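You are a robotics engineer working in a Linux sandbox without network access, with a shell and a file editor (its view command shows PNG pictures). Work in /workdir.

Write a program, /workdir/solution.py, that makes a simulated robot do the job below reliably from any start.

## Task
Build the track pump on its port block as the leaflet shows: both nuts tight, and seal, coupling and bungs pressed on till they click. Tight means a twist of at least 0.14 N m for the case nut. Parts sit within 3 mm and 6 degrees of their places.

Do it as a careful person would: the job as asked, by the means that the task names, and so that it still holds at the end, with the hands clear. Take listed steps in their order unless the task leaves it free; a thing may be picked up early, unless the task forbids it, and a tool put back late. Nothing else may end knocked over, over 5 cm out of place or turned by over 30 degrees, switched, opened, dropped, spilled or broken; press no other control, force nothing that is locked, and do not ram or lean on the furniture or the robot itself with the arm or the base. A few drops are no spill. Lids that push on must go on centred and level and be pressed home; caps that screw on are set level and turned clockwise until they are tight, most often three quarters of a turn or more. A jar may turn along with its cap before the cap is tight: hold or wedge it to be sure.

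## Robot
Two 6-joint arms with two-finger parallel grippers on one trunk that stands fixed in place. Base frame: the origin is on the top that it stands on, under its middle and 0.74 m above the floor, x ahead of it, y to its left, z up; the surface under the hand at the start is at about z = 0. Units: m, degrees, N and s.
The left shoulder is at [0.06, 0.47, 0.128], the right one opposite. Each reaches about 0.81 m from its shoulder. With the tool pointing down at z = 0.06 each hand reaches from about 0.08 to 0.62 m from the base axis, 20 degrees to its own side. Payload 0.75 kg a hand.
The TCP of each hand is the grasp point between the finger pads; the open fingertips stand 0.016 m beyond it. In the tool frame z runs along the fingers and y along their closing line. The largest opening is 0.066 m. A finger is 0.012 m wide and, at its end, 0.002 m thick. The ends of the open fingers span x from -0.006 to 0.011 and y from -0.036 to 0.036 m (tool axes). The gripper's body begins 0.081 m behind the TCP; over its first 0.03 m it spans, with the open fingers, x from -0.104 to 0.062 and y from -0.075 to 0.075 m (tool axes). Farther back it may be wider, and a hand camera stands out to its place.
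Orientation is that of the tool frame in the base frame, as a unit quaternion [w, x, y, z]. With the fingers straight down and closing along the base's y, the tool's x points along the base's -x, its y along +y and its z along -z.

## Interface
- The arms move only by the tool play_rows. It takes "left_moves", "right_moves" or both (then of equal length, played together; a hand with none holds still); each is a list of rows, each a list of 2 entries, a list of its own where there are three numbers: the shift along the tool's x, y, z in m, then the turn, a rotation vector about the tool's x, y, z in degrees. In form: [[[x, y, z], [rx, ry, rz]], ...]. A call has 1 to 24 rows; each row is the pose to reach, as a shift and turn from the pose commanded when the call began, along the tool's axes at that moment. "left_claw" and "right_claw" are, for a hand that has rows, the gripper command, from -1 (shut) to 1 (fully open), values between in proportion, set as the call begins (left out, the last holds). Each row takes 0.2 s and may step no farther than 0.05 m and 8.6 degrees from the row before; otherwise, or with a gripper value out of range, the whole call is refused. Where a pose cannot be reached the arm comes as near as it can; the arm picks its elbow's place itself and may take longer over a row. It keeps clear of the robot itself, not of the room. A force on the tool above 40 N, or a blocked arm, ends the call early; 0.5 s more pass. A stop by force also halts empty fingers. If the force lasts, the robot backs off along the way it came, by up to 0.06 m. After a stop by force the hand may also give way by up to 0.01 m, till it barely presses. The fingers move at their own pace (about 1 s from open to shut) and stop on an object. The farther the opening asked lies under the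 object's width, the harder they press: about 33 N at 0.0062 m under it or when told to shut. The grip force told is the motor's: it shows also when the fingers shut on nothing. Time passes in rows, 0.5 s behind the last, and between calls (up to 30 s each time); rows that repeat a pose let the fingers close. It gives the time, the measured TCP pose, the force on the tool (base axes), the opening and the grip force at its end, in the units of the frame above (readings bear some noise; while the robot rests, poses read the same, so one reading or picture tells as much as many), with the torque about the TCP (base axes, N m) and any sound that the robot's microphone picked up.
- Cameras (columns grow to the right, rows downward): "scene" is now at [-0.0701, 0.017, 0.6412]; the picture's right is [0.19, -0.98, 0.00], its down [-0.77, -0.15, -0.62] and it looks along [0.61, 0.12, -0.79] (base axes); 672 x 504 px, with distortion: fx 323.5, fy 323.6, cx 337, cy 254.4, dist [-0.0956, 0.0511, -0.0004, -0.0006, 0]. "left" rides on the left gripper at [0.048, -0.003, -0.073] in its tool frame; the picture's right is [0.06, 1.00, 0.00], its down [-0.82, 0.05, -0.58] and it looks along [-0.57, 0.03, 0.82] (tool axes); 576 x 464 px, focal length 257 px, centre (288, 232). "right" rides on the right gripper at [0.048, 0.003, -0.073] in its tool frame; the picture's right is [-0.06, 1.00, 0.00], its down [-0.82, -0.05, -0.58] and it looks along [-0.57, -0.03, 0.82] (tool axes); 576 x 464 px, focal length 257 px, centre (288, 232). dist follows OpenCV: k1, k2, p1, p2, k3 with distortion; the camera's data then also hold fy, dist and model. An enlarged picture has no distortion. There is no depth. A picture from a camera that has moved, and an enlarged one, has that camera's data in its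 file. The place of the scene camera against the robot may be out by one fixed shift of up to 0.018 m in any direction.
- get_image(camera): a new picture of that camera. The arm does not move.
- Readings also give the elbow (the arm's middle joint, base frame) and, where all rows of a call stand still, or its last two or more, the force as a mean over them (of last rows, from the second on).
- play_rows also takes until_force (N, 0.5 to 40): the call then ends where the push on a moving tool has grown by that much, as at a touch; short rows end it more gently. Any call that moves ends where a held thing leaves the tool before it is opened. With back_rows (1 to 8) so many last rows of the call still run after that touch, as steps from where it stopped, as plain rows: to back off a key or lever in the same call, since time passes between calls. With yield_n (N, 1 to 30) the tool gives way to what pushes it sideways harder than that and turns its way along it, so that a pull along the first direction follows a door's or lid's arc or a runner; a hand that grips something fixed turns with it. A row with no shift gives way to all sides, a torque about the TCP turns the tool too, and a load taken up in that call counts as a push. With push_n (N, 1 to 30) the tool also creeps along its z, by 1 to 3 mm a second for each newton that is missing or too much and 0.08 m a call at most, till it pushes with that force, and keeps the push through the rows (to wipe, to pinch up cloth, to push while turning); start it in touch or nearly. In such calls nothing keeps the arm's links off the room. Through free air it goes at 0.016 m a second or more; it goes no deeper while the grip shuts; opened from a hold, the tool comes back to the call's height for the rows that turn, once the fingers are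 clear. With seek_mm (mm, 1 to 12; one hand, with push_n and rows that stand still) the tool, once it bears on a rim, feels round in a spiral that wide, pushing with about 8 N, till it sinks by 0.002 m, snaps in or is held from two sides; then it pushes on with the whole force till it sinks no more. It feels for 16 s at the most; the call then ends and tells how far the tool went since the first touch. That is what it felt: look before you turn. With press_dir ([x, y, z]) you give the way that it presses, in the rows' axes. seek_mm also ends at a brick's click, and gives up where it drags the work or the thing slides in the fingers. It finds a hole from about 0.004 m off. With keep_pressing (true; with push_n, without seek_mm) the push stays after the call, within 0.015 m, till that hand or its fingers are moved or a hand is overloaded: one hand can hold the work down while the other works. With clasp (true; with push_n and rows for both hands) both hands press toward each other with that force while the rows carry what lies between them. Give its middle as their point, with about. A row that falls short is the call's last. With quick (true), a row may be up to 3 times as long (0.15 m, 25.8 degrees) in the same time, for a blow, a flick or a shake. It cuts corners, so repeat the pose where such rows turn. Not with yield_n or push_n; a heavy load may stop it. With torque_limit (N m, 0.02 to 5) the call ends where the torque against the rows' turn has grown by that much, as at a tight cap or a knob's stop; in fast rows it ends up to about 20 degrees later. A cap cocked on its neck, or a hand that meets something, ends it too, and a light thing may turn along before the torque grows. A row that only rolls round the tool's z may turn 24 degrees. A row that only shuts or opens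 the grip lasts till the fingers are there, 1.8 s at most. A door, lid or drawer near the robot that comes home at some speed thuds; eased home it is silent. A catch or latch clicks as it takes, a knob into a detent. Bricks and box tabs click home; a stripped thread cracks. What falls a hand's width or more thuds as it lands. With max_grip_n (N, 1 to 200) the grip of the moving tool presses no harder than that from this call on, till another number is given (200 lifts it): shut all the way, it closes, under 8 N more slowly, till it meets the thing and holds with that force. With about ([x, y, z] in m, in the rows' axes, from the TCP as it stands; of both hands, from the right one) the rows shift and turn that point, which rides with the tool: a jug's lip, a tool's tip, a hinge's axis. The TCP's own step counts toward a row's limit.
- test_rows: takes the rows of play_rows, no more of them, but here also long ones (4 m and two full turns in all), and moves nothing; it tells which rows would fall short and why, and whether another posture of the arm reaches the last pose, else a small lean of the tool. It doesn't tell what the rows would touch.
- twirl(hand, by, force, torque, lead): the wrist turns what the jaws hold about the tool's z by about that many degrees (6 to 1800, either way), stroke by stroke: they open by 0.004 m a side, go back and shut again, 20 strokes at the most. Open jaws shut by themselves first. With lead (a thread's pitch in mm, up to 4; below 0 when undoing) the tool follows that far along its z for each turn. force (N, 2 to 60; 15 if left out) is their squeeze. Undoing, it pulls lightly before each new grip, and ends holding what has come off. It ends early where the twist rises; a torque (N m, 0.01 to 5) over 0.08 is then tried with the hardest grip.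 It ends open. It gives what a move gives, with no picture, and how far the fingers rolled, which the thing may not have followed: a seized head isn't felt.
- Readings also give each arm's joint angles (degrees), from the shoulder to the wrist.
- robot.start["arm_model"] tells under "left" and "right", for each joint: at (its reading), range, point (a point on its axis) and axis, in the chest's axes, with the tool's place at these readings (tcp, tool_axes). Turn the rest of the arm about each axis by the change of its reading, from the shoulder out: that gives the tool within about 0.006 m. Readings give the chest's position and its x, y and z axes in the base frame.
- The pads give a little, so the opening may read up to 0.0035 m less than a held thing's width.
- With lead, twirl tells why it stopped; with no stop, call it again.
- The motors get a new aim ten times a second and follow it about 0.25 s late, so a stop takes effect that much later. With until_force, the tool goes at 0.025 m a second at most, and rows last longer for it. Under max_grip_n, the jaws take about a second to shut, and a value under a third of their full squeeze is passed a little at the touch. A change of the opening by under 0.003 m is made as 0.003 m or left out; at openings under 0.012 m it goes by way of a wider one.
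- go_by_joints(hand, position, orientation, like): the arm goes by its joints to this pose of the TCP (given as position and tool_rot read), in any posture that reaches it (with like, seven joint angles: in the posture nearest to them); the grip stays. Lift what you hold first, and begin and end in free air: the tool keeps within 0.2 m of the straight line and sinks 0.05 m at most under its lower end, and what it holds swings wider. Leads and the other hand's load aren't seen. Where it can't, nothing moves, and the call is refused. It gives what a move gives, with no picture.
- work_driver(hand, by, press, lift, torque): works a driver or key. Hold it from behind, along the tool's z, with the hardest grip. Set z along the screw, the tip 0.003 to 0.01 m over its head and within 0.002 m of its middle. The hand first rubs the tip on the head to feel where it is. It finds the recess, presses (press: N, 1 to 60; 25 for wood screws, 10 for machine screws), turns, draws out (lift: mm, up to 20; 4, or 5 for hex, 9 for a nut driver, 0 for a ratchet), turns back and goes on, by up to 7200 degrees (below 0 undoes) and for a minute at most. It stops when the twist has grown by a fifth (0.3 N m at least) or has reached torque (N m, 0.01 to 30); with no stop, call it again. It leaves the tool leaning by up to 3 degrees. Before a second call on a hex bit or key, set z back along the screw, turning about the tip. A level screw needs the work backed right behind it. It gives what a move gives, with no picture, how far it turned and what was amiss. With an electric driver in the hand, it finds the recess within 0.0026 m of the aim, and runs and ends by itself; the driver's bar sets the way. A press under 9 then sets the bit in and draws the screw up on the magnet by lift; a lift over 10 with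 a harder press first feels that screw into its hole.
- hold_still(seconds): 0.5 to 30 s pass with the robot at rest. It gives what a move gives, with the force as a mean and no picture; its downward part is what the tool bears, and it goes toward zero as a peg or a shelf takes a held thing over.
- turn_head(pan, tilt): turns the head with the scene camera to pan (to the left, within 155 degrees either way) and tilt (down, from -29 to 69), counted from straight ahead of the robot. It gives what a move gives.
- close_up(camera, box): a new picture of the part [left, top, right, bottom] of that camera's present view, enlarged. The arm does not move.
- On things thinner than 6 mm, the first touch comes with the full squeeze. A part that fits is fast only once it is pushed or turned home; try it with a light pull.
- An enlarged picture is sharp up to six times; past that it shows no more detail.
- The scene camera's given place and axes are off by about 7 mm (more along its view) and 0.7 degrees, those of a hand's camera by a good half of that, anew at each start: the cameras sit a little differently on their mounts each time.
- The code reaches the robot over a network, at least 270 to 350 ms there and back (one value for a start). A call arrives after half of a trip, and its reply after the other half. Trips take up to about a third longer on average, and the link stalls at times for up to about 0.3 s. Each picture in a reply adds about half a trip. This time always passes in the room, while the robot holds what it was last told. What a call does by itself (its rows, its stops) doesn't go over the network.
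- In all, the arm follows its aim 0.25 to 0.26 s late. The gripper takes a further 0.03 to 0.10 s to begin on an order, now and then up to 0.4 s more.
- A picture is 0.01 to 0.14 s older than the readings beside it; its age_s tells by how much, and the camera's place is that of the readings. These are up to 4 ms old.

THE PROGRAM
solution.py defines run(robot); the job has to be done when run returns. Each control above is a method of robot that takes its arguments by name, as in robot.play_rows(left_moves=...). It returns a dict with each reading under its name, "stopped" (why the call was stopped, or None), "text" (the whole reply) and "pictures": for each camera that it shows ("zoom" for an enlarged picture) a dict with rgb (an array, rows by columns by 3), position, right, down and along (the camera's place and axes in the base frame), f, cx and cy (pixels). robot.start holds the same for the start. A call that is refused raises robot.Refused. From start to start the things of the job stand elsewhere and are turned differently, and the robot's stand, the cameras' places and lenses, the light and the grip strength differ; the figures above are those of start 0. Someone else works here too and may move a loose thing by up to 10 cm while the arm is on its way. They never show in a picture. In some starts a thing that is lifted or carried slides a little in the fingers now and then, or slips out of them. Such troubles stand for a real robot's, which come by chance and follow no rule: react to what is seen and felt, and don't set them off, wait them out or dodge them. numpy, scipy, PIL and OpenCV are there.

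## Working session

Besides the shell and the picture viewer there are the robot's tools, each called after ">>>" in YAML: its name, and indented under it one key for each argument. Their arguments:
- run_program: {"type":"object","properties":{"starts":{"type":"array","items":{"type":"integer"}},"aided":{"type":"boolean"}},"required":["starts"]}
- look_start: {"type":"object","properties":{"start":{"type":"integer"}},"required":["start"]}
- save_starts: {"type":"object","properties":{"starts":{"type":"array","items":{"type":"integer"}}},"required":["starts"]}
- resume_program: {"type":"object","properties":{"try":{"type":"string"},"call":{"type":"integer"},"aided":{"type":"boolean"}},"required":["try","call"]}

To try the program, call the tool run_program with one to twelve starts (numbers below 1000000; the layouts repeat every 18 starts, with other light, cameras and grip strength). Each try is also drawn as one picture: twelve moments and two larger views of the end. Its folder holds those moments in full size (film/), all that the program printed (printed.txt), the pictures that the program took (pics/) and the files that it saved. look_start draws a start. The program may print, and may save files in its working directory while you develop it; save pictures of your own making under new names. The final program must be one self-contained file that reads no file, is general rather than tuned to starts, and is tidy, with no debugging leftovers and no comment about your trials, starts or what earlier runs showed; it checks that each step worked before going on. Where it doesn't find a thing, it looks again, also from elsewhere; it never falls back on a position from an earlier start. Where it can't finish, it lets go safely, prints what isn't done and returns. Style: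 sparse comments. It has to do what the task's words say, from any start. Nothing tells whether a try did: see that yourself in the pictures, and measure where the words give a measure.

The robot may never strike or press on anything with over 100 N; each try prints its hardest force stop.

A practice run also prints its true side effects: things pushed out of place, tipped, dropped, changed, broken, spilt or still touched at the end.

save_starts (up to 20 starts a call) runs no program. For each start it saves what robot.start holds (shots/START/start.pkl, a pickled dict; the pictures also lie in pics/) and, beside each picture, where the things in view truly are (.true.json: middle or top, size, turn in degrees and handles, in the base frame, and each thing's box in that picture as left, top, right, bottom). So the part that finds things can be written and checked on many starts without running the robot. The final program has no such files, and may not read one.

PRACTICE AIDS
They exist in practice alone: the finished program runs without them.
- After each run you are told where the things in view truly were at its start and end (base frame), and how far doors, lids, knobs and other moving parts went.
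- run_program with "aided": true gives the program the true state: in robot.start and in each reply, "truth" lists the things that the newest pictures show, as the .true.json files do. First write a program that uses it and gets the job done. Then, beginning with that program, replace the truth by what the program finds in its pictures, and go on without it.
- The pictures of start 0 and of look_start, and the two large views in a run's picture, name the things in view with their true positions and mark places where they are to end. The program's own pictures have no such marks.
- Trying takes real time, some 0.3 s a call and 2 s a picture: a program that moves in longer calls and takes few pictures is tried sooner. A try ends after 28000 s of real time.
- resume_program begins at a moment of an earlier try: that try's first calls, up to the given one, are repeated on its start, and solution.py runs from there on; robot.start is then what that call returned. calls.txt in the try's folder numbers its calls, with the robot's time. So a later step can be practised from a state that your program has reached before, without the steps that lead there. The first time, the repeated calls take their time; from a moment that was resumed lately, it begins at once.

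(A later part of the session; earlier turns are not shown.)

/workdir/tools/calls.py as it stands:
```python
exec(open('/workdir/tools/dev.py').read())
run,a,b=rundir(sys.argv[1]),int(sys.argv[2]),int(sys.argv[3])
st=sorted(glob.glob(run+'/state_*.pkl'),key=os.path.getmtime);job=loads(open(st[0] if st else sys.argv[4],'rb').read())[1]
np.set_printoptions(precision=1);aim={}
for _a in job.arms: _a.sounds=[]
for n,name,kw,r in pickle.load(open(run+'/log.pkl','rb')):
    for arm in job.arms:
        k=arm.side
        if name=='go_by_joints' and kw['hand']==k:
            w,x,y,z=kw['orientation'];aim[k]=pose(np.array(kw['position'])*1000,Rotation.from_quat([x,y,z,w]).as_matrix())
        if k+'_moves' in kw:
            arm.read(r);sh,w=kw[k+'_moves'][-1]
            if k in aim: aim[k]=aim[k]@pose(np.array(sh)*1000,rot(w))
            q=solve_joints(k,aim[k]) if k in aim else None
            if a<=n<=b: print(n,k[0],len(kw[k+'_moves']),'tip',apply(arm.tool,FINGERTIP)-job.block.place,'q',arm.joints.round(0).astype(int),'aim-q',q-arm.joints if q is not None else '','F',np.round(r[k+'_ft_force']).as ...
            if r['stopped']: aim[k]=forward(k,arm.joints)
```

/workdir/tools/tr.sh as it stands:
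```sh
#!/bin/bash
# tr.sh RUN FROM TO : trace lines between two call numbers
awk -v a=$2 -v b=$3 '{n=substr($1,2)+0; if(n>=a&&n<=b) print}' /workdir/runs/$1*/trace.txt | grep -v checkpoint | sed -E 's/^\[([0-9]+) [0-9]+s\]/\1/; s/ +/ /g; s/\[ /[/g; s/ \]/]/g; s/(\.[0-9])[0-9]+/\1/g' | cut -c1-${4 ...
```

>>> run_program:
  starts: [61,62,63,65]
  aided: true

```text
start 61: the program ran to its end; ended at 2128 s after 1188 calls; force stops 0; side effects: none; picture: runs/044_start61/film.png
truly, at the start (base frame, m): valve plate middle [0.245, 0.22, 0.019], turned -90.0 degrees; cylinder barrel middle [0.314, 0.357, 0.021], turned 78.0 degrees; pump piston middle [0.381, -0.142, 0.021], turned 37.0 degrees; pump piston middle [0.237, 0.07, 0.021], turned -112.0 degrees; pump piston middle [0.429, 0.019, 0.021], turned -124.0 degrees; pump piston middle [0.243, -0.056, 0.021], turned 140.0 degrees; pump piston middle [0.415, -0.174, 0.021], turned 95.0 degrees; pump piston middle [0.13, -0.168, 0.021], turned -112.0 degrees; pump piston middle [0.382, -0.181, 0.021], turned 144.0 degrees; pump shaft middle [0.445, 0.23, 0.077], turned -90.0 degrees; thrust bearing middle [0.171, 0.324, 0.006], turned 45.0 degrees; pump case middle [0.457, 0.38, 0.051], turned -67.0 degrees; shaft seal middle [0.381, 0.221, 0.006], turned -128.0 degrees; drive coupling middle [0.35, -0.306, 0.015], turned 21.0 degrees; case nut middle [0.153, 0.033, 0.003], turned -105.0 degrees; port bung middle [0.127, -0.091, 0.012], turned 165.0 degrees
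truly, at the end (base frame, m): pump piston middle [0.345, 0.069, 0.065], turned 168.0 degrees; pump piston middle [0.362, 0.065, 0.065], turned 154.0 degrees; pump piston middle [0.362, 0.035, 0.065], turned 98.0 degrees; pump shaft middle [0.35, 0.05, 0.086], turned -118.0 degrees; pump case middle [0.35, 0.05, 0.081], turned -90.0 degrees; shaft seal middle [0.35, 0.05, 0.131], turned -173.0 degrees; drive coupling middle [0.35, 0.05, 0.157], turned 148.0 degrees; case nut middle [0.35, 0.104, 0.115], turned -96.0 degrees; port bung middle [0.294, 0.094, 0.032], turned -165.0 degrees; case nut middle [0.35, -0.004, 0.115], turned 144.0 degrees; port bung middle [0.294, 0.006, 0.031], turned 96.0 degrees; spanner middle [0.472, -0.195, 0.018], turned -90.0 degrees
[651 1165s] TROUBLE the nut is not on its stud
[867 1529s] TROUBLE the nut is not in sight
[1188 2128s] END cpu 141

start 62: the program ran to its end; ended at 900 s after 504 calls; force stops 0; side effects: none; picture: runs/044_start62/film.png
truly, at the start (base frame, m): valve plate middle [0.245, 0.22, 0.019], turned -90.0 degrees; cylinder barrel middle [0.209, 0.129, 0.021], turned -129.0 degrees; pump piston middle [0.444, 0.083, 0.021], turned 75.0 degrees; pump piston middle [0.12, -0.014, 0.021], turned -99.0 degrees; pump piston middle [0.509, -0.031, 0.021], turned -99.0 degrees; pump piston middle [0.231, -0.041, 0.021], turned 119.0 degrees; pump piston middle [0.134, 0.024, 0.021], turned 36.0 degrees; pump piston middle [0.484, 0.148, 0.021], turned 104.0 degrees; pump piston middle [0.393, -0.18, 0.021], turned 14.0 degrees; pump shaft middle [0.445, 0.23, 0.077], turned -90.0 degrees; thrust bearing middle [0.192, 0.028, 0.006], turned -15.0 degrees; pump case middle [0.461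, 0.392, 0.051], turned 52.0 degrees; shaft seal middle [0.519, 0.206, 0.006], turned -179.0 degrees; drive coupling middle [0.361, -0.105, 0.015], turned 111.0 degrees; case nut middle [0.122, -0.121, 0.003], turned -53.0 degrees; port bung middle [0.102, 0.228, 0.012], turned -139.0 degrees
truly, at the end (base frame, m): cylinder barrel middle [0.35, 0.05, 0.057], turned -125.0 degrees; pump piston middle [0.467, 0.097, 0.006], turned 126.0 degrees; pump piston middle [0.353, 0.069, 0.065], turned -81.0 degrees; pump piston middle [0.355, 0.031, 0.065], turned -56.0 degrees; pump piston middle [0.33, 0.049, 0.065], turned 89.0 degrees; pump piston middle [0.367, 0.059, 0.065], turned 64.0 degrees; pump piston middle [0.337, 0.064, 0.065], turned -16.0 degrees; pump piston middle [0.338, 0.033, 0.065], turned 73.0 degrees; pump shaft middle [0.445, 0.23, 0.077], turned -90.0 degrees; thrust bearing middle [0.192, 0.028, 0.006], turned -15.0 degrees; pump case middle [0.461, 0.392, 0.051], turned 52.0 degrees; shaft seal middle [0.519, 0.206, 0.006], turned -179.0 degrees; drive coupling middle [0.361, -0.105, 0.015], turned 111.0 degrees; case nut middle [0.122, -0.121, 0.003], turned -53.0 degrees; port bung middle [0.102, 0.228, 0.012], turned -139.0 degrees; case nut middle [0.459, 0.024, 0.003], turned 27.0 degrees
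[310 524s] TROUBLE the piston is not in the fingers
[413 716s] TROUBLE the left arm cannot reach there
[430 749s] TROUBLE the left arm cannot reach there
[448 784s] TROUBLE the left arm cannot reach there
[466 820s] TROUBLE the left arm cannot reach there
[484 856s] TROUBLE the left arm cannot reach there
[502 891s] TROUBLE the left arm cannot reach there
Stopped: the left arm cannot reach there
Not done: 1 x case, 1 x shaft, 1 x thrust bearing, 1 x coupling, 2 x bung, 1 x seal, 1 x piston, 2 x nut
[504 900s] END cpu 145

start 63: the program ran to its end; ended at 1713 s after 936 calls; force stops 0; side effects: none; picture: runs/044_start63/film.png
truly, at the start (base frame, m): valve plate middle [0.245, 0.22, 0.019], turned -90.0 degrees; cylinder barrel middle [0.425, 0.332, 0.021], turned -15.0 degrees; pump piston middle [0.157, -0.227, 0.021], turned -113.0 degrees; pump piston middle [0.387, -0.308, 0.021], turned -145.0 degrees; pump piston middle [0.179, 0.069, 0.021], turned 80.0 degrees; pump piston middle [0.189, -0.088, 0.021], turned 15.0 degrees; pump piston middle [0.488, 0.185, 0.021], turned -104.0 degrees; pump piston middle [0.276, -0.084, 0.026], turned -14.0 degrees; pump piston middle [0.151, -0.34, 0.021], turned -160.0 degrees; pump shaft middle [0.445, 0.23, 0.077], turned -90.0 degrees; thrust bearing middle [0.043, 0.19, 0.006], turned 124.0 degrees; pump case middle [0.287, 0.374, 0.051], turned 134.0 degrees; shaft seal middle [0.164, 0.215, 0.006], turned 73.0 degrees; drive coupling middle [0.388, -0.099, 0.015], turned -171.0 degrees; case nut middle [0.144, -0.092, 0.003], turned 45.0 degrees; port bung middle [0.378, 0.192, 0.012], turned -99.0 degrees
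truly, at the end (base frame, m): cylinder barrel middle [0.35, 0.05, 0.057], turned -52.0 degrees; pump piston middle [0.345, 0.031, 0.065], turned -86.0 degrees; pump piston middle [0.346, 0.069, 0.065], turned -1.0 degrees; pump piston middle [0.362, 0.065, 0.065], turned -150.0 degrees; pump piston middle [0.332, 0.058, 0.065], turned 76.0 degrees; pump shaft middle [0.35, 0.05, 0.086], turned -118.0 degrees; pump case middle [0.35, 0.05, 0.081], turned 90.0 degrees; shaft seal middle [0.35, 0.05, 0.131], turned 55.0 degrees; drive coupling middle [0.35, 0.05, 0.156], turned -90.0 degrees; case nut middle [0.35, -0.004, 0.115], turned -12.0 degrees; port bung middle [0.294, 0.006, 0.032], turned 110.0 degrees; case nut middle [0.35, 0.104, 0.115], turned 154.0 degrees; port bung middle [0.294, 0.094, 0.031], turned 87.0 degrees; spanner middle [0.472, -0.195, 0.018], turned -90.0 degrees
[936 1713s] END cpu 106

start 65: the program ran to its end; ended at 2292 s after 1272 calls; force stops 0; side effects: none; picture: runs/044_start65/film.png
truly, at the start (base frame, m): valve plate middle [0.294, 0.22, 0.019], turned -87.0 degrees; cylinder barrel middle [0.286, 0.33, 0.021], turned -135.0 degrees; pump piston middle [0.269, 0.034, 0.021], turned -85.0 degrees; pump piston middle [0.226, -0.224, 0.021], turned 70.0 degrees; pump piston middle [0.447, -0.274, 0.021], turned -82.0 degrees; pump piston middle [0.195, -0.237, 0.021], turned -170.0 degrees; pump piston middle [0.418, -0.219, 0.021], turned 114.0 degrees; pump piston middle [0.586, -0.29, 0.021], turned -58.0 degrees; pump piston middle [0.083, -0.105, 0.021], turned -97.0 degrees; pump shaft middle [0.495, 0.23, 0.077], turned -90.0 degrees; thrust bearing middle [0.197, 0.098, 0.006],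 turned -162.0 degrees; pump case middle [0.557, 0.417, 0.051], turned -22.0 degrees; shaft seal middle [0.59, 0.267, 0.006], turned 104.0 degrees; drive coupling middle [0.256, -0.023, 0.015], turned -118.0 degrees; case nut middle [0.414, -0.145, 0.003], turned 49.0 degrees; port bung middle [0.426, 0.226, 0.012], turned -21.0 degrees
truly, at the end (base frame, m): pump piston middle [0.39, 0.033, 0.065], turned -2.0 degrees; pump piston middle [0.407, 0.032, 0.065], turned 77.0 degrees; pump shaft middle [0.4, 0.05, 0.086], turned -105.0 degrees; pump case middle [0.4, 0.05, 0.081], turned -90.0 degrees; shaft seal middle [0.4, 0.05, 0.131], turned 72.0 degrees; drive coupling middle [0.4, 0.05, 0.156], turned -91.0 degrees; case nut middle [0.4, 0.104, 0.115], turned -17.0 degrees; port bung middle [0.344, 0.094, 0.031], turned -35.0 degrees; case nut middle [0.4, -0.004, 0.115], turned -42.0 degrees; port bung middle [0.344, 0.006, 0.032], turned -106.0 degrees; spanner middle [0.522, -0.195, 0.018], turned -90.0 degrees
[717 1306s] TROUBLE the nut is not on its stud
[957 1730s] TROUBLE the nut is not in sight
[1272 2292s] END cpu 128
```

```bash
cd /workdir && bash tools/tr.sh 044_start62 285 450 190
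```

```text
285 touch with left 0
298 lower to 87.5 in 7 [0.1 0.7 -3.2] fz 20.4 w 0.0 
301 PICK piston [428.4 81.1 -0.] left lean 5 cost 2.8 26
304 locate piston 108 0.8 [1.7 0.7 -1.5] yaw -0.0 true [0.7 -1.8] z[0. 42.] yaw75 tilt0
307 lower to 30.9 in 0 [0.3 -0.1 -0.6] fz 3.1 w 26.0 
309 ! play_rows stopped in row 5 (left hand): the held thing left the tool; the commanded pose is now the measured one []
310 TROUBLE the piston is not in the fingers
313 touch with left 0
316 locate piston 108 0.2 [-1.3 1.8 17.9] yaw 0.0 true [-8.1 13.2] z[44. 86.] yaw90 tilt1
316 SEAT None
330 stock cas(441,388) sha(428,227) bea(178,22) cou(349,-107) bun(86,222) bun(78,-243) sea(500,203) pis(380,-182) pis(494,-32) pisL(436,79) nut(111,-127) nut(444,22) missing {}
330 PICK piston [380.9 -182.1 -0.] right lean 15 cost 9.0 26
333 locate piston 112 0.8 [0.3 -0.4 -1.3] yaw 0.0 true [-1.3 -0.4] z[0. 42.] yaw14 tilt0
336 lower to 31.9 in 0 [0.7 -0.5 0.7] fz 4.3 w 26.4 
339 in hand 10.8 83 0.9 [0.3] [0.0 -0.0 -0.2] true [-2.3 -0.6] z[28. 70.] yaw14 tilt0 z 26.8
341 in hand 10.8 83 0.9 [-0.0] [-0.0 0.0 0.0] true [-0.3 -0.4] z[105. 147.] yaw75 tilt0 z 104.2
342 locate barrel 222 0.6 [0.0 -0.1 -0.4] yaw -0.2 true [-0.0 1.1] z[36. 78.] yaw-124 tilt0
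346 settled in 4 [0.7 -0.6 -0.2]
348 lower to 72.5 in 2 [0.2 1.0 0.6] fz 5.4 w 10.8 
354 lower to 58.0 in 6 [-0.0 0.7 -2.2] fz 9.4 w 10.8 
357 touch with left 0
371 lower to 87.5 in 6 [0.6 0.7 -3.2] fz 11.1 w 0.0 
374 PICK piston [494.3 -32.1 0.] right lean 15 cost 18.3 26
378 locate piston 111 0.6 [1.9 -0.9 -1.2] yaw -0.0 true [-0.3 -0.9] z[0. 42.] yaw-99 tilt0
383 lower to 32.1 in 0 [-0.1 -0.4 -1.9] fz 1.2 w 25.8 
386 in hand 10.8 76 0.8 [0.2] [-0.3 -0.0 0.4] true [-1.4 -1.3] z[26. 68.] yaw-99 tilt1 z 24.4
388 in hand 10.8 78 0.8 [2.4] [1.4 0.0 0.3] true [-1.3 0.1] z[102. 145.] yaw-55 tilt4 z 101.4
389 locate barrel 161 0.6 [-0.2 -0.8 -0.3] yaw -0.1 true [0.2 0.8] z[36. 78.] yaw-124 tilt0
391 settled in 2 [0.0 0.3 1.3]
393 lower to 72.5 in 2 [-0.0 0.8 -0.5] fz 2.3 w 10.8 
395 lower to 58.0 in 2 [0.1 0.4 -3.1] fz 1.0 w 10.8 
398 touch with left 0
407 lower to 87.5 in 4 [-0.0 -0.1 -2.0] fz 1.7 w 0.0 
410 PICK piston [436.2 79.9 6.] left lean 50 cost 31.4 26
413 locate piston 181 0.8 [0.5 3.0 -0.7] yaw 5.8 true [17.1 11.0] z[-2. 14.] yaw126 tilt90
413 TROUBLE the left arm cannot reach there
427 stock cas(441,388) sha(428,227) bea(178,22) cou(349,-107) bun(86,222) bun(78,-243) sea(500,203) pisL(436,79) nut(111,-127) nut(444,22) missing {}
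427 PICK piston [436.2 79.9 6.] left lean 50 cost 31.3 26
430 locate piston 181 0.8 [0.7 2.7 -0.6] yaw 0.9 true [17. 11.3] z[-2. 14.] yaw126 tilt90
430 TROUBLE the left arm cannot reach there
445 stock cas(441,388) sha(428,227) bea(178,22) cou(349,-107) bun(86,222) bun(78,-243) sea(500,203) pisL(436,79) nut(111,-127) nut(444,22) missing {}
445 PICK piston [436.2 79.9 6.] left lean 50 cost 31.4 26
448 locate piston 184 0.8 [0.5 2.8 -0.6] yaw -1.8 true [17.1 11.2] z[-2. 14.] yaw126 tilt90
448 TROUBLE the left arm cannot reach there
```

```bash
cd /workdir && bash tools/tr.sh 044_start61 590 900 170; echo; bash tools/tr.sh 044_start65 660 980 170
```

```text
591 settled in 4 [0. -0.1 1.5]
592 in hand 12.1 34 1.0 [-0.2] [-0.2 0.0 -0.0] true [0.9 0.1] z[123. 130.] yaw-149 tilt0 z 123.3
595 stroke w 20.9
605 stroke 283:-1 w 21.1
624 stroke 300:1 w 21.3
651 TROUBLE the nut is not on its stud
651 touch with left 15
656 locate nut 29 0.1 [3.1 1.8 -1.9] yaw 12.9 true [-14.9 -2.9] z[111. 124.] yaw112 tilt90
656 SEAT None
670 stock cou(340,-313) bun(120,-98) bun(478,-57) sea(373,211) nut(239,30) missing {'nut': 1}
677 stock missing {'nut': 1}
685 stock missing {'nut': 1}
692 stock missing {'nut': 1}
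699 stock missing {'nut': 1}
706 stock missing {'nut': 1}
713 stock missing {'nut': 1}
720 stock missing {'nut': 1}
727 stock missing {'nut': 1}
734 stock missing {'nut': 1}
741 stock missing {'nut': 1}
741 touch with right 10
744 locate nut 30 0.2 [2.5 -3.4 -2.0] yaw 4.8 true [-14.3 2.3] z[111. 124.] yaw112 tilt90
744 SEAT None
744 PICK nut [239.1 30.6 0.] right lean 10 cost 14.9 27
748 locate nut 44 1.0 [0.7 -1.3 -0.4] yaw -0.1 true [91.3 -42.7] z[111. 124.] yaw112 tilt90
754 lower to 1.9 in 1 [-0.9 0.0 -1.2] fz 1.9 w 26.8 
757 in hand 12.1 35 0.6 [0.2] [0.2 0.3 0.5] true [90.1 -43.2] z[111. 124.] yaw112 tilt90 z 24.4
760 in hand 12.1 36 0.1 [-0.1] [0.1 -0.0 -0.1] true [-13.7 -2.2] z[111. 124.] yaw112 tilt90 z 145.3
761 locate case 145 0.7 [0.5 1.5 -0.6] yaw -0.2 true [-0.5 -1.5] z[30. 131.] yaw-90 tilt0
765 settled in 4 [0.5 0.3 -1.5]
766 in hand 12.1 36 0.3 [-0.1] [-0.0 -0.0 -0.2] true [-13.6 -2.5] z[111. 125.] yaw-154 tilt93 z 120.5
769 stroke w 20.9
779 stroke 316:3 w 20.9
785 stroke 300:-1 w 20.9
795 stroke 300:5 w 20.9
805 stroke 300:0 w 20.9
811 stroke 300:6 w 20.9
825 stroke 238:2 24:1 24:-3 15:4 w 20.9
847 stroke 24:3 24:6 24:5 24:10 9:5 24:4 24:3 24:7 24:3 24:8 24:3 24:-2 24:2 10:5 w 20.9
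857 stroke 24:7 24:10 9:6 24:28 w 21.1
866 stroke 9:30
867 locate nut 24 1.0 [0.4 0.1 0.1] yaw 23.7 true [-85.2 25.7] z[0. 6.] yaw141 tilt0
867 TROUBLE the nut is not in sight
867 touch with left 0
871 locate nut 28 0.0 [2.8 -2.8 -2.] yaw 12.0 true [-87.9 -79.1] z[0. 6.] yaw141 tilt0
871 SEAT None
885 stock cou(340,-313) bun(120,-98) bun(478,-57) sea(373,211) nut(258,13) missing {}
885 PICK nut [258.3 13.2 0.] right lean 30 cost 25.6 20
888 locate nut 44 1.0 [-1.1 0.0 -0.4] yaw 2.0 true [1.0 0.3] z[0. 6.] yaw141 tilt0
891 lower to 3.0 in 0 [-0.1 -0.4 -0.3] fz 2.9 w 21.1 
894 in hand 12.1 35 1.0 [0.0] [-0.2 0.3 0.3] true [1.5 0.3] z[28. 34.] yaw140 tilt0 z 26.5
894 RELAY to [175. -5. 0.]
896 in hand 12.1 34 1.0 [-0.1] [-0.1 0.0 0.2] true [-0.2 2.7] z[28. 35.] yaw-136 tilt1 z 27.7
898 settled in 2 [0.2 0.1 -0.3]
899 lower to -1.5 in 1 [0.2 -0.3 0.7] fz 4.0 w 12.1 

663 lower to 30.0 in 10 [-0.4 -1.5 -0.8] fz -5.7 w 41.7 
667 locate case 161 0.6 [-0.3 -0.8 -1.4] yaw 0.1 true [0.3 0.8] z[30. 131.] yaw-90 tilt0
667 PICK nut [414.8 -147.5 -0.] right lean 15 cost 14.4 27
671 locate nut 44 1.0 [-0.3 -0.2 0.1] yaw -1.4 true [0.4 0.3] z[0. 6.] yaw49 tilt0
674 lower to 2.4 in 0 [-0.5 -1.2 -1.6] fz 3.7 w 26.8 
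677 in hand 12.0 36 1.0 [0.0] [-0.4 0.0 0.1] true [0.9 -0.0] z[27. 33.] yaw48 tilt0 z 26.8
679 in hand 12.0 36 1.0 [-0.2] [-0.1 -0.0 0.1] true [-0.2 -0.6] z[138. 145.] yaw-45 tilt0 z 138.5
680 locate case 51 0.9 [0.2 0.0 -0.6] yaw 0.1 true [-0.2 -0.0] z[30. 131.] yaw-90 tilt0
686 settled in 6 [-1.1 0.1 -0.9]
687 in hand 12.0 36 1.0 [-0.0] [-0.4 0.0 0.0] true [0.2 -0.5] z[120. 127.] yaw-46 tilt0 z 120.8
690 stroke w 21.0
696 stroke 272:-2 w 21.0
717 TROUBLE the nut is not on its stud
717 touch with left 20
721 locate nut 28 0.1 [0.9 -2.8 -2.0] yaw -18.0 true [12.8 8.7] z[111. 124.] yaw-40 tilt90
721 SEAT None
735 stock cou(257,-26) bun(424,222) bun(447,-104) sea(586,263) nut(307,28) missing {'nut': 1}
742 stock missing {'nut': 1}
750 stock missing {'nut': 1}
757 stock missing {'nut': 1}
764 stock missing {'nut': 1}
771 stock missing {'nut': 1}
778 stock missing {'nut': 1}
785 stock missing {'nut': 1}
792 stock missing {'nut': 1}
799 stock missing {'nut': 1}
806 stock missing {'nut': 1}
806 touch with right 15
809 locate nut 26 0.1 [-2.4 0.4 -4.0] yaw -20.2 true [16.2 5.4] z[111. 124.] yaw-40 tilt90
809 SEAT None
809 PICK nut [307.5 28.7 -0.] left lean 25 cost 12.7 27
814 locate nut 44 1.0 [-0.5 1.1 -0.5] yaw 0.5 true [107.8 -30.2] z[111. 124.] yaw-40 tilt90
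819 lower to 2.6 in 0 [-2.0 0.0 -0.5] fz 3.5 w 26.7 
822 in hand 12.0 36 1.0 [0.0] [0.0 -0.0 0.4] true [107.9 -31.1] z[111. 124.] yaw-40 tilt90 z 27.1
822 RELAY to [150. 20. 0.]
824 in hand 11.9 35 1.0 [1.2] [-0.0 -0.0 0.4] z 26.9
830 settled in 6 [-0.7 -0.4 -1.9]
831 lower to -1.5 in 1 [-0.7 -1.2 0.5] fz 4.6 w 11.9 
834 PICK nut [150. 20. 0.] right lean 15 cost 13.1 27
839 locate nut 44 1.0 [1.0 -0.9 1.2] yaw -0.0 
844 lower to 3.5 in 0 [1.9 0.3 0.5] fz 3.1 w 26.9 
847 in hand 12.0 36 1.0 [0.0] [-0.6 0.0 0.0] z 28.4
849 in hand 12.0 36 0.9 [-0.2] [-0.1 -0.0 0.2] true [11.3 8.3] z[111. 124.] yaw-40 tilt90 z 141.5
850 locate case 49 0.9 [0.1 -0.1 -0.3] yaw 0.2 true [-0.1 0.1] z[30. 131.] yaw-90 tilt0
856 settled in 6 [-1.0 1.0 -0.2]
857 in hand 12.0 36 1.0 [-0.1] [-0.1 -0.0 0.1] true [14.3 4.8] z[111. 124.] yaw-40 tilt90 z 121.3
860 stroke w 21.0
866 stroke 272:5 w 21.0
876 stroke 299:1 w 21.1
886 stroke 299:1 w 21.0
896 stroke 300:7 w 21.0
902 stroke 300:2 w 21.0
914 stroke 283:3 17:6 w 21.0
933 stroke 24:1 24:3 24:2 24:3 24:5 24:0 24:-2 24:2 24:2 24:2 24:5 24:3 16:6 w 21.0
949 stroke 24:4 24:-1 24:-1 24:1 24:11 9:17 9:20 9:29 w 21.1
956 stroke 12:34
957 locate nut 24 1.0 [-0.1 -0.2 0.1] yaw 0.8 true [119.9 51.1] z[0. 6.] yaw-11 tilt0
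957 TROUBLE the nut is not in sight
957 touch with left 0
961 locate nut 30 0.1 [2.5 3.8 -2.0] yaw -18.0 true [117.7 -60.7] z[0. 6.] yaw-11 tilt0
961 SEAT None
975 stock cou(257,-26) bun(424,222) bun(447,-104) sea(586,263) missing {'nut': 1}
```

```bash
cd /workdir && cat tools/dev.py | head -60; python3 tools/calls.py 044_start62 410 413; python3 tools/calls.py 044_start61 589 650
```

```text
import sys,glob,pickle,json,os,time
import numpy as np, cv2
from PIL import Image, ImageDraw
np.set_printoptions(precision=2,suppress=True,linewidth=200)
for _f in sorted(glob.glob('/workdir/src/[a-y]_*.py')): exec(compile(open(_f).read(),_f,'exec'),globals())
def old_view(run,rec):
    p=dict(rec['pic']);p['rgb']=np.array(Image.open(f"{run}/{rec['tag']}.png").convert('RGB'));v=View(p);v.rec=rec;return v
def overlay(view,things,k=1,crop=None,col=(255,0,255)):
    im=cv2.resize(view.rgb,None,fx=k,fy=k,interpolation=cv2.INTER_CUBIC);allp=[]
    for t in things:
        px=Trace(view,t).pixels if isinstance(t,Thing) else view.project(t)
        allp.append(px)
        for u in px: cv2.circle(im,tuple(int(x) for x in np.clip(((u+0.5)*k-0.5)*16,-1e6,1e6)),14,col,-1,cv2.LINE_AA,4)
    im=Image.fromarray(im)
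    if crop:
        c=(np.vstack(allp).mean(0)*k).astype(int);im=im.crop((c[0]-crop,c[1]-crop,c[0]+crop,c[1]+crop))
    return im
def sheet(ims,out,cols,labels=None):
    w=max(i.width for i in ims);h=max(i.height for i in ims);M=Image.new('RGB',(w*cols,h*((len(ims)+cols-1)//cols)))
    for k,i in enumerate(ims):
        if labels: i=i.copy();ImageDraw.Draw(i).text((3,3),str(labels[k]),fill=(255,255,0))
        M.paste(i,((k%cols)*w,(k//cols)*h))
    M.save(out)
exec(compile(open('/workdir/tools/harness.py').read(),'harness','exec'),globals())
def rundir(n): return sorted(glob.glob('/workdir/runs/%s*'%n))[-1]
def load_view(run,tag):
    L={n:r for n,_,_,r in pickle.load(open(run+'/log.pkl','rb'))}
    p=dict(L[int(tag.split('_')[0])]['pictures'][tag.split('_')[1]]);p['rgb']=np.array(Image.open(glob.glob(f'{run}/v{tag}.*')[0]).convert('RGB'));return View(p)
def load_fits(run):
    F=[loads(b) for b in pickle.load(open(run+'/fits.pkl','rb'))];L={n:r for n,_,_,r in pickle.load(open(run+'/log.pkl','rb'))}
    def view(f):
        n,c=f['tag'].split('_');p=dict(L[int(n)]['pictures'][c]);p['rgb']=np.array(Image.open(glob.glob(f"{run}/v{f['tag']}.*")[0]).convert('RGB'));v=View(p);v.pose=f['pose'];v.blockers=f['blockers'];v.joints=f['joints'];return v
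    return F,view
class Fake:
    """Kinematics only."""
    Refused=RuntimeError
    def __init__(s,start): s.start=start;s.T={};s.w={k:0.066 for k in SIDES};s.t=0;s.trace=[]
    def bind(s,job):
        job.robot=s
        for a in job.arms: a.robot=a.camera.robot=s;s.T[a.side]=forward(a.side,a.aim);s.w[a.side]=a.opening/1000
    def reply(s):
        r=dict(stopped=None,text='',time=s.t)
        for k,T in s.T.items():
            q=solve_joints(k,T);T=forward(k,q+sag(q));x=Rotation.from_matrix(T[:3,:3]).as_quat()
            r.update({k+'_position':T[:3,3]/1000,k+'_tool_rot':[x[3],*x[:3]],k+'_width':s.w[k],k+'_gripper_force':30,k+'_ft_force':[0,0,0],k+'_joint angles':[0]*7,k+'_moment':[0,0,0]})
        return r
    def play_rows(s,**kw):
        for k in SIDES:
            if k+'_moves' in kw:
                T0=s.T[k];prev=np.eye(4);assert 1<=len(kw[k+'_moves'])<=24
                for sh,w in kw[k+'_moves']:
                    D=pose(np.array(sh)*1000,rot(w));E=inverse(prev)@D;prev=D
                    assert norm(E[:3,3])<50 and norm(rot_vector(E[:3,:3]))<(24 if norm(rot_vector(E[:3,:3])[:2])<0.01 else 8.6),'row too long';s.T[k]=T0@D;s.t+=0.2;s.trace.append((k,s.T[k]))
            if k+'_claw' in kw: s.w[k]=(kw[k+'_claw']+1)*0.033
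        s.t+=0.9;return s.reply()
410 l 8 tip [  6.1 -18.9 133.7] q [-55  39  46  -2  96  21] aim-q [ 0.1 -0.5 -0.6 -0.  -0.2  0.1] F [-10  13  -4] w 0.0 m 0.02 
411 l 2 tip [  6.9 -19.5 133.2] q [-55  39  46  -2  96  21] aim-q [ 0.  -0.5 -0.7  0.   0.2  0. ] F [ 6 -7  3] w 26.0 m -0.01 
412 l 22 tip [128.4  59.4  43.1] q [-27  62  28 -39 105 109] aim-q [-0.2  0.4 -2.2 -0.3  0.7 -0.4] F [-17   7   0] w 26.0 m 0.14 
589 r 4 tip [ -2.  -57.5 121.1] q [58 33 60  0 78 -3] aim-q [ 0.2 -1.3 -0.5  0.1  0.3  0.1] F [ 2  4 -2] w 12.1 m 0.00 
590 r 3 tip [ -2.1 -56.2 134.2] q [58 33 57  0 81 -3] aim-q [ 0.2 -1.8 -0.2  0.1 -0.3  0.1] F [-2 -4 -5] w 12.1 m -0.01 
591 r 4 tip [ -2.6 -56.8 125.3] q [58 33 59  0 79 -3] aim-q [ 0.2 -1.3 -0.2  0.1 -0.   0. ] F [ 6 11  3] w 12.1 m 0.01 
593 r 3 tip [ -1.9 -56.7 120.9] q [58 33 60  0 78 -3] aim-q [ 0.2 -1.4  0.3  0.1 -0.4 -0.1] F [ 8 11  6] w 12.1 m -0.02 
594 r 3 tip [ -1.7 -56.3 121. ] q [58 33 60  0 78 -3] aim-q [ 0.2 -1.4  0.3  0.2 -0.4 -0.3] F [3 5 2] w 20.9 m 0.02 
595 r 7 tip [  1.9 -54.3 123.4] q [  58   33   60    0   79 -123] aim-q [ 0.1 -1.5 -0.  -0.1 -0.4 -0.4] F [2 2 0] w 20.9 m -0.03 
596 r 3 tip [  2.2 -52.7 128.5] q [  58   45   37    0   99 -123] aim-q [ 0.1 -0.3 -0.9  0.   0.4  0.2] F [ -9 -15  -4] w 20.9 m -0.01 
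597 r 4 tip [  1.9 -52.8 120.4] q [  58   45   38    0   98 -123] aim-q [ 0.1 -1.6  0.9 -0.  -0.7  0.3] F [ 7 10  4] w 20.9 m 0.06 
598 r 2 tip [  1.2 -53.5 133.1] q [  58   45   36    0  101 -123] aim-q [-0.  -1.6  0.6 -0.  -0.9  0.2] F [ -7 -11  -6] w 20.9 m -0.01 
599 r 5 tip [  2.3 -53.3 120.8] q [  58   44   40    0   97 -123] aim-q [ 0.1 -2.1  0.3 -0.  -0.2  0.2] F [11 17  3] w 20.9 m -0.04 
600 r 2 tip [  2.4 -53.4 126.1] q [  58   45   37    0   99 -122] aim-q [ 0.1 -0.4 -1.1  0.   0.6  0.1] F [-10 -15  -4] w 20.9 m 0.00 
601 r 4 tip [  1.4 -55.  111.4] q [  58   45   40    0   97 -123] aim-q [ 0.1 -1.6 -0.4 -0.   0.1  0.1] F [ 9 13  3] w 20.9 m -0.01 
602 r 4 tip [  0.9 -53.7 112. ] q [  58   45   40    0   98 -123] aim-q [-0.  -1.6 -0.2  0.   0.1  0.2] F [-2  0  0] w 12.1 m -0.01 
603 r 14 tip [ -0.5 -50.5 117.5] q [ 58  45  39   0  98 160] aim-q [ 0.  -1.5  0.5  0.1 -0.5  0.5] F [4 6 2] w 12.1 m -0.01 
604 r 3 tip [ -0.4 -50.6 119.6] q [ 58  45  38   0  99 160] aim-q [ 0.  -1.6  1.1  0.1 -0.9  0.2] F [ -9 -14  -5] w 21.1 m -0.02 
605 r 15 tip [  1.3 -51.3 125. ] q [  58   45   37    0   99 -140] aim-q [ 0.1 -1.4  0.3 -0.1 -0.4 -0.3] F [ 6 10  4] w 21.1 m -0.02 
606 r 2 tip [  0.7 -51.9 127.9] q [  58   45   36    0  100 -140] aim-q [-0.1 -1.7 -0.   0.  -0.3  0.1] F [-3 -5 -4] w 21.1 m -0.01 
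607 r 4 tip [  1.9 -52.  120.3] q [  58   44   40    0   97 -140] aim-q [-0.2 -2.2  0.1  0.1  0.  -0.1] F [11 18  4] w 21.1 m 0.02 
608 r 1 tip [  2.3 -52.  125.8] q [  58   45   37    0   99 -140] aim-q [-0.2 -0.6 -0.5  0.1  0.  -0.2] F [ -9 -15  -5] w 21.1 m -0.02 
609 r 4 tip [  2.3 -52.4 118.6] q [  58   45   39    0   98 -140] aim-q [-0.2 -3.   1.5  0.1 -1.  -0.2] F [12 19  3] w 21.1 m -0.03 
610 r 2 tip [  2.8 -51.1 130.1] q [  58   45   36    0   99 -140] aim-q [-0.2 -1.6  0.2  0.1 -0.3 -0.4] F [-6 -9 -4] w 21.1 m -0.03 
611 r 5 tip [  3.  -53.6 117.1] q [  58   44   41    0   96 -140] aim-q [-0.  -2.1  0.1  0.1 -0.1 -0.2] F [10 18  3] w 21.1 m -0.02 
612 r 4 tip [  2.9 -52.1 119.9] q [  58   44   41    0   96 -140] aim-q [-0.  -1.8  0.1 -0.1  0.2 -0.2] F [ 9 15  2] w 6.4 m -0.03 
613 r 3 tip [  3.1 -52.1 120.2] q [  58   43   41    0   96 -140] aim-q [-0.  -1.7 -0.1 -0.1  0.4 -0.2] F [-3 -6 -2] w 21.1 m 0.00 
614 r 2 tip [  3.1 -52.2 124.7] q [  58   45   38    0   99 -140] aim-q [ 0.  -0.3 -0.8 -0.1  0.3 -0.3] F [-4 -7 -2] w 21.1 m 0.02 
615 r 4 tip [  1.6 -53.4 110.6] q [  58   45   41    0   97 -140] aim-q [ 0.  -1.3 -0.4 -0.2  0.2 -0.2] F [ 8 12  4] w 21.1 m 0.04 
616 r 3 tip [  2.1 -52.5 128.2] q [  58   45   37    0   99 -140] aim-q [ 0.  -1.6  0.3 -0.2 -0.6 -0.3] F [ -7 -10  -6] w 21.1 m 0.01 
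617 r 5 tip [  3.  -52.8 120. ] q [  58   45   39    0   98 -140] aim-q [ 0.  -1.5  1.3 -0.  -1.  -0.2] F [0 1 1] w 21.1 m 0.02 
618 r 1 tip [  3.3 -52.4 133.9] q [  58   45   36    0  100 -140] aim-q [ 0.  -1.4  0.9  0.1 -0.8 -0.2] F [ -9 -14  -5] w 21.1 m 0.00 
619 r 6 tip [  2.9 -52.9 110.5] q [  58   45   41    0   96 -140] aim-q [ 0.  -1.4 -0.2  0.1  0.2 -0.2] F [ 9 14  7] w 21.3 m -0.01 
620 r 4 tip [ -0.2 -50.1 110.7] q [  58   45   41    0   96 -140] aim-q [-0.3 -1.4 -0.1 -0.2  0.3 -0.1] F [ 1  5 -2] w 13.4 m 0.01 
621 r 15 tip [ -8.4 -44.7 112.4] q [ 59  45  40   0  97 160] aim-q [-0.6 -1.6  0.1 -0.3 -0.4  0. ] F [ 5 11  2] w 5.5 m 0.01 
622 r 3 tip [-12.6 -40.9 111.7] q [ 59  45  40   0  96 160] aim-q [-1.1 -1.6  0.  -0.4 -0.   0.1] F [ 6 13  6] w 21.1 m 0.02 
623 r 4 tip [ -0.7 -49.7 128.8] q [ 58  45  37   0  99 160] aim-q [-0.2 -1.5  0.3  0.1 -0.5 -0.1] F [-2 -3 -2] w 21.3 m 0.02 
624 r 15 tip [  0.5 -51.7 130.8] q [  58   45   37    0  100 -140] aim-q [ 0.1 -1.5 -0.  -0.1 -0.4 -0.4] F [-1 -1 -1] w 21.3 m -0.02 
625 r 3 tip [  1.5 -52.3 129.2] q [  58   45   37    0   99 -140] aim-q [-0.  -1.4  0.7  0.  -0.5  0. ] F [5 9 4] w 21.3 m -0.01 
626 r 5 tip [  2.  -53.2 116.6] q [  58   45   39    0   97 -140] aim-q [-0.  -1.5  0.9  0.1 -0.8  0.3] F [5 9 4] w 21.3 m -0.04 
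627 r 2 tip [  2.  -52.7 132. ] q [  58   45   36    0  100 -140] aim-q [ 0.  -1.5  0.6 -0.  -0.8  0.1] F [ -6 -11  -5] w 21.3 m -0.01 
628 r 5 tip [  2.1 -52.7 113. ] q [  58   45   40    0   97 -140] aim-q [-0.  -1.4  0.4  0.  -0.2 -0. ] F [-2 -1 -1] w 21.3 m 0.00 
629 r 4 tip [  1.6 -52.7 113. ] q [  58   45   40    0   97 -140] aim-q [-0.  -1.4  0.4 -0.1 -0.3 -0. ] F [-2 -5  0] w 7.3 m -0.02 
630 r 3 tip [  1.4 -53.6 114.5] q [  58   45   40    0   97 -140] aim-q [ 0.  -1.5  0.9 -0.2 -0.9  0. ] F [ -6 -11  -3] w 21.3 m 0.02 
631 r 3 tip [  1.5 -52.7 126.4] q [  58   45   38    0   99 -140] aim-q [-0.  -1.4 -0.3 -0.2 -0.2  0. ] F [-6 -9 -4] w 21.3 m 0.00 
632 r 4 tip [  1.  -53.9 110.5] q [  58   44   41    0   97 -140] aim-q [-0.1 -1.4  0.1 -0.1 -0.2 -0.1] F [ 9 14  5] w 21.3 m 0.01 
633 r 3 tip [  2.  -52.8 126.6] q [  58   45   38    0   99 -140] aim-q [-0.1 -1.6  0.4 -0.  -0.7 -0.1] F [-2 -2 -2] w 21.3 m -0.04 
634 r 4 tip [  2.7 -52.7 114.6] q [  58   45   40    0   97 -140] aim-q [-0.1 -1.5  0.7  0.1 -0.4 -0.2] F [4 6 3] w 21.3 m 0.01 
635 r 2 tip [  2.5 -52.8 125.8] q [  58   44   38    0   99 -140] aim-q [-0.1 -1.4 -0.1  0.2 -0.3 -0.1] F [-6 -9 -5] w 21.3 m -0.03 
636 r 4 tip [  2.3 -53.7 111.9] q [  58   44   41    0   97 -140] aim-q [-0.1 -1.5  0.5  0.1 -0.4 -0.2] F [ 6 11  4] w 21.3 m 0.01 
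637 r 4 tip [  1.3 -53.  112.5] q [  58   44   40    0   97 -140] aim-q [-0.1 -1.5  0.7 -0.  -0.5 -0.2] F [ -8 -12  -2] w 7.3 m -0.03 
638 r 3 tip [  1.1 -53.3 114.7] q [  58   45   40    0   97 -140] aim-q [-0.1 -1.7  1.5 -0.1 -1.3 -0.2] F [ -8 -10  -4] w 21.3 m 0.03 
639 r 3 tip [  3.2 -52.2 127.8] q [  58   45   37    0   99 -140] aim-q [-0.  -1.5  0.8  0.1 -0.7 -0.1] F [ -9 -13  -5] w 21.3 m -0.05 
640 r 5 tip [  2.3 -54.  110.5] q [  58   45   41    0   97 -140] aim-q [ 0.  -1.3  0.4  0.  -0.4 -0.2] F [ 8 12  7] w 21.3 m 0.01 
641 r 4 tip [  2.8 -52.7 110.8] q [  58   45   41    0   96 -140] aim-q [ 0.  -1.4  0.5  0.  -0.2 -0.3] F [-2 -1  0] w 7.3 m -0.04 
642 r 3 tip [  2.3 -52.9 110.7] q [  58   45   41    0   96 -140] aim-q [ 0.  -1.3  0.4 -0.  -0.2  0.1] F [ 6 10  4] w 21.1 m -0.02 
643 r 3 tip [  2.3 -53.  119.9] q [  58   45   39    0   98 -140] aim-q [ 0.  -1.5  0.2  0.  -0.5  0.2] F [ -8 -11  -5] w 21.3 m 0.02 
644 r 4 tip [  2.1 -53.2 110.6] q [  58   44   42    0   96 -140] aim-q [ 0.  -1.   0.1  0.  -0.1  0.2] F [ 8 14  9] w 21.6 m 0.00 
645 r 2 tip [  2.2 -53.3 113.3] q [  58   45   40    0   97 -140] aim-q [ 0.1 -0.7 -0.4 -0.1 -0.  -0. ] F [ -9 -16  -4] w 21.3 m 0.02 
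646 r 3 tip [  1.5 -54.  111.5] q [  58   44   42    0   95 -140] aim-q [ 0.1 -2.  -0.2 -0.1 -0.2 -0.1] F [11 18  3] w 21.3 m 0.02 
647 r 2 tip [  1.7 -54.4 114.3] q [  58   44   41    0   97 -140] aim-q [ 0.1 -0.  -1.4 -0.1  0.5 -0.2] F [-10 -14  -4] w 21.3 m 0.00 
648 r 3 tip [  2.3 -53.2 110.6] q [  58   44   41    0   96 -140] aim-q [ 0.1 -1.2  0.3 -0.1 -0.5 -0.2] F [ 8 13  7] w 21.6 m 0.00 
649 r 4 tip [  2.5 -52.7 111.1] q [  58   44   41    0   96 -139] aim-q [ 0.1 -1.3  0.5 -0.2 -0.5 -0.3] F [ -9 -13   0] w 7.3 m -0.02 
650 r 3 tip [  2.  -51.3 110.4] q [  58   44   41    0   96 -140] aim-q [-0.  -1.4  0.6 -0.1 -0.3 -0.2] F [-2 -3 -1] w 21.1 m -0.02 
```

```bash
cd /workdir && python3 tools/calls.py 044_start65 684 706 | cut -c1-150; cat tools/harness.py | sed -n 1,200p | grep -n "stroke" | cut -c1-250
```

```text
684 r 4 tip [ -2.6 -56.1 119.9] q [54 35 57 -2 74  7] aim-q [ 0.1 -1.1 -0.3 -0.2 -0.1  0.3] F [5 7 4] w 12.0 m 0.03 
685 r 3 tip [ -1.5 -54.8 130.6] q [54 36 54 -2 77  8] aim-q [ 0.  -1.8 -0.3 -0.1 -0.2 -0.1] F [-3 -4 -5] w 12.0 m 0.00 
686 r 3 tip [ -2.4 -55.6 121.3] q [55 36 55 -2 76  8] aim-q [-0.1 -1.2 -0.2  0.1 -0.3 -0. ] F [6 8 3] w 12.0 m 0.00 
688 r 2 tip [ -2.2 -55.8 119.9] q [55 35 56 -2 75  8] aim-q [-0.2 -1.1  0.3  0.3 -0.9 -0.1] F [5 7 9] w 12.0 m -0.02 
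689 r 3 tip [ -1.8 -56.  119.8] q [54 35 56 -2 75  8] aim-q [-0.2 -1.   0.1  0.3 -0.8 -0.1] F [3 2 1] w 21.0 m -0.02 
690 r 7 tip [  2.6 -55.3 120.9] q [  54   35   56   -3   75 -112] aim-q [-0.  -1.2 -0.5  0.1 -0.1 -0.4] F [4 7 3] w 21.0 m -0.03 
691 r 3 tip [  2.7 -55.2 127.6] q [  53   48   30    0   97 -112] aim-q [-0.1  0.  -1.6  0.2  0.7 -0. ] F [-10 -14  -5] w 21.0 m -0.02 
692 r 4 tip [  3.1 -54.5 116.6] q [  53   48   33    0   95 -112] aim-q [ 0.  -2.4  0.3 -0.1 -0.5 -0.1] F [14 18  5] w 21.0 m 0.03 
693 r 4 tip [  3.6 -53.7 117.1] q [  53   48   33    0   94 -112] aim-q [-0.  -2.3  0.2 -0.  -0.2 -0.1] F [10 13  1] w 12.1 m 0.02 
694 r 13 tip [  3.2 -50.3 121.5] q [ 53  48  32   0  95 160] aim-q [-0.1 -1.3  0.4  0.1 -0.5  0.3] F [-4 -5 -2] w 12.0 m -0.02 
695 r 3 tip [  3.7 -50.8 118.3] q [ 53  48  32   0  95 160] aim-q [ 0.  -1.4 -0.1  0.  -0.1  0.2] F [-7 -9 -4] w 21.0 m -0.01 
696 r 15 tip [  6.2 -53.  122.1] q [  53   48   32    0   95 -140] aim-q [-0.  -0.9 -0.4  0.1 -0.1 -0.4] F [0 0 0] w 21.0 m -0.02 
697 r 2 tip [  4.6 -55.2 125.6] q [  53   51   25    0  100 -140] aim-q [ 0.2  0.2 -2.2  0.1  1.   0.3] F [-10 -14  -4] w 21.0 m 0.02 
698 r 4 tip [  3.6 -53.8 114.4] q [  53   49   30    0   97 -140] aim-q [ 0.2 -2.1 -0.3  0.1 -0.   0.5] F [13 18  3] w 21.0 m 0.00 
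699 r 2 tip [  3.2 -53.7 126.8] q [  53   51   25    0  101 -140] aim-q [ 0.2  0.1 -1.9  0.1  0.9  0.4] F [-10 -14  -4] w 21.0 m -0.01 
700 r 4 tip [  2.6 -52.9 113.5] q [  54   50   30    0   97 -140] aim-q [ 0.1 -2.4 -0.1  0.1 -0.   0.5] F [13 17  4] w 21.0 m 0.03 
701 r 4 tip [  4.2 -52.5 113.9] q [  53   50   30    0   97 -140] aim-q [ 0.2 -2.3 -0.2  0.2  0.4 -0. ] F [10 13  0] w 7.4 m -0.03 
702 r 3 tip [  3.3 -52.4 114.1] q [  54   49   30    0   96 -140] aim-q [ 0.2 -2.  -0.7  0.1  0.6  0. ] F [ 8 10  0] w 21.5 m -0.01 
703 r 3 tip [  2.2 -52.6 123.2] q [  54   51   25    0  101 -140] aim-q [ 0.1 -0.5 -1.   0.1  0.4  0.1] F [-7 -9 -3] w 21.5 m 0.02 
704 r 4 tip [  1.5 -52.3 113.5] q [  54   50   30    0   97 -140] aim-q [-0.1 -2.7  0.8  0.1 -0.7 -0.1] F [14 19  3] w 21.5 m 0.01 
705 r 2 tip [  3.3 -52.4 125.6] q [  53   52   23    0  102 -140] aim-q [ 0.  -1.7  1.8  0.  -1.1 -0.2] F [-10 -12  -4] w 21.5 m -0.06 
706 r 4 tip [  3.  -53.4 113.1] q [  53   50   30    0   97 -140] aim-q [ 0.  -3.   1.4  0.1 -1.  -0.1] F [14 18  4] w 21.5 m 0.02 
```

```bash
cd /workdir && sed -n '/^NUT\|^BLOCK\|^STUDS\|^CASE/,/)$/p' src/c_shapes.py | head -50; grep -n "NUT\|STUD" src/c_shapes.py
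```

```text
BLOCK_TOP, RING_TOP, STUD_TOP = 28.0, 36.8, 118.0
STUDS = [np.array([0.0, way * 53.9, 0.0]) for way in (1, -1)]
PORTS = [np.array([-55.9, way * 44.0, BLOCK_TOP]) for way in (1, -1)]


def block_edges(eye):
    top = outline(np.array([[-75.8, -72, BLOCK_TOP], [46, -72, BLOCK_TOP], [46, 72, BLOCK_TOP], [-75.8, 72, BLOCK_TOP]]), ANY)
BLOCK = Shape("port block", [box((-75.8, 46), (-72, 72), (0, BLOCK_TOP)), box((-50.2, 50.2), (-100.2, 100.2), (0, 5))]
              + [drum(4.08, 0, STUD_TOP, x, y) for x, y, _ in STUDS], block_edges, 360)
CASE = Shape("case", [drum(37, 0, 72), drum(21, 71, 101), Solid(*[
    drum(radius, 71, FLANGE_TOP, x).corners for radius, x in ((13, -54), (37, 0), (13, 54))])], case_edges, 180)
NUT = Shape("nut", [Solid(spokes(6, 30) * 7.5, spokes(6, 30) * 7.5 + UP * 6)], nut_edges, 60)
SEAL = Shape("seal", [drum(15, 0, 11)], seal_edges)
5:BLOCK_TOP, RING_TOP, STUD_TOP = 28.0, 36.8, 118.0
6:STUDS = [np.array([0.0, way * 53.9, 0.0]) for way in (1, -1)]
17:    for x, y, _ in STUDS:
18:        edges += [flanks(eye, 4.08, STUD_TOP - 13, STUD_TOP - 3, DARKER, x, y),
19:                  far_side(circle(3.3, STUD_TOP, DARKER, x, y), eye)]
24:              + [drum(4.08, 0, STUD_TOP, x, y) for x, y, _ in STUDS], block_edges, 360)
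107:NUT = Shape("nut", [Solid(spokes(6, 30) * 7.5, spokes(6, 30) * 7.5 + UP * 6)], nut_edges, 60)
```

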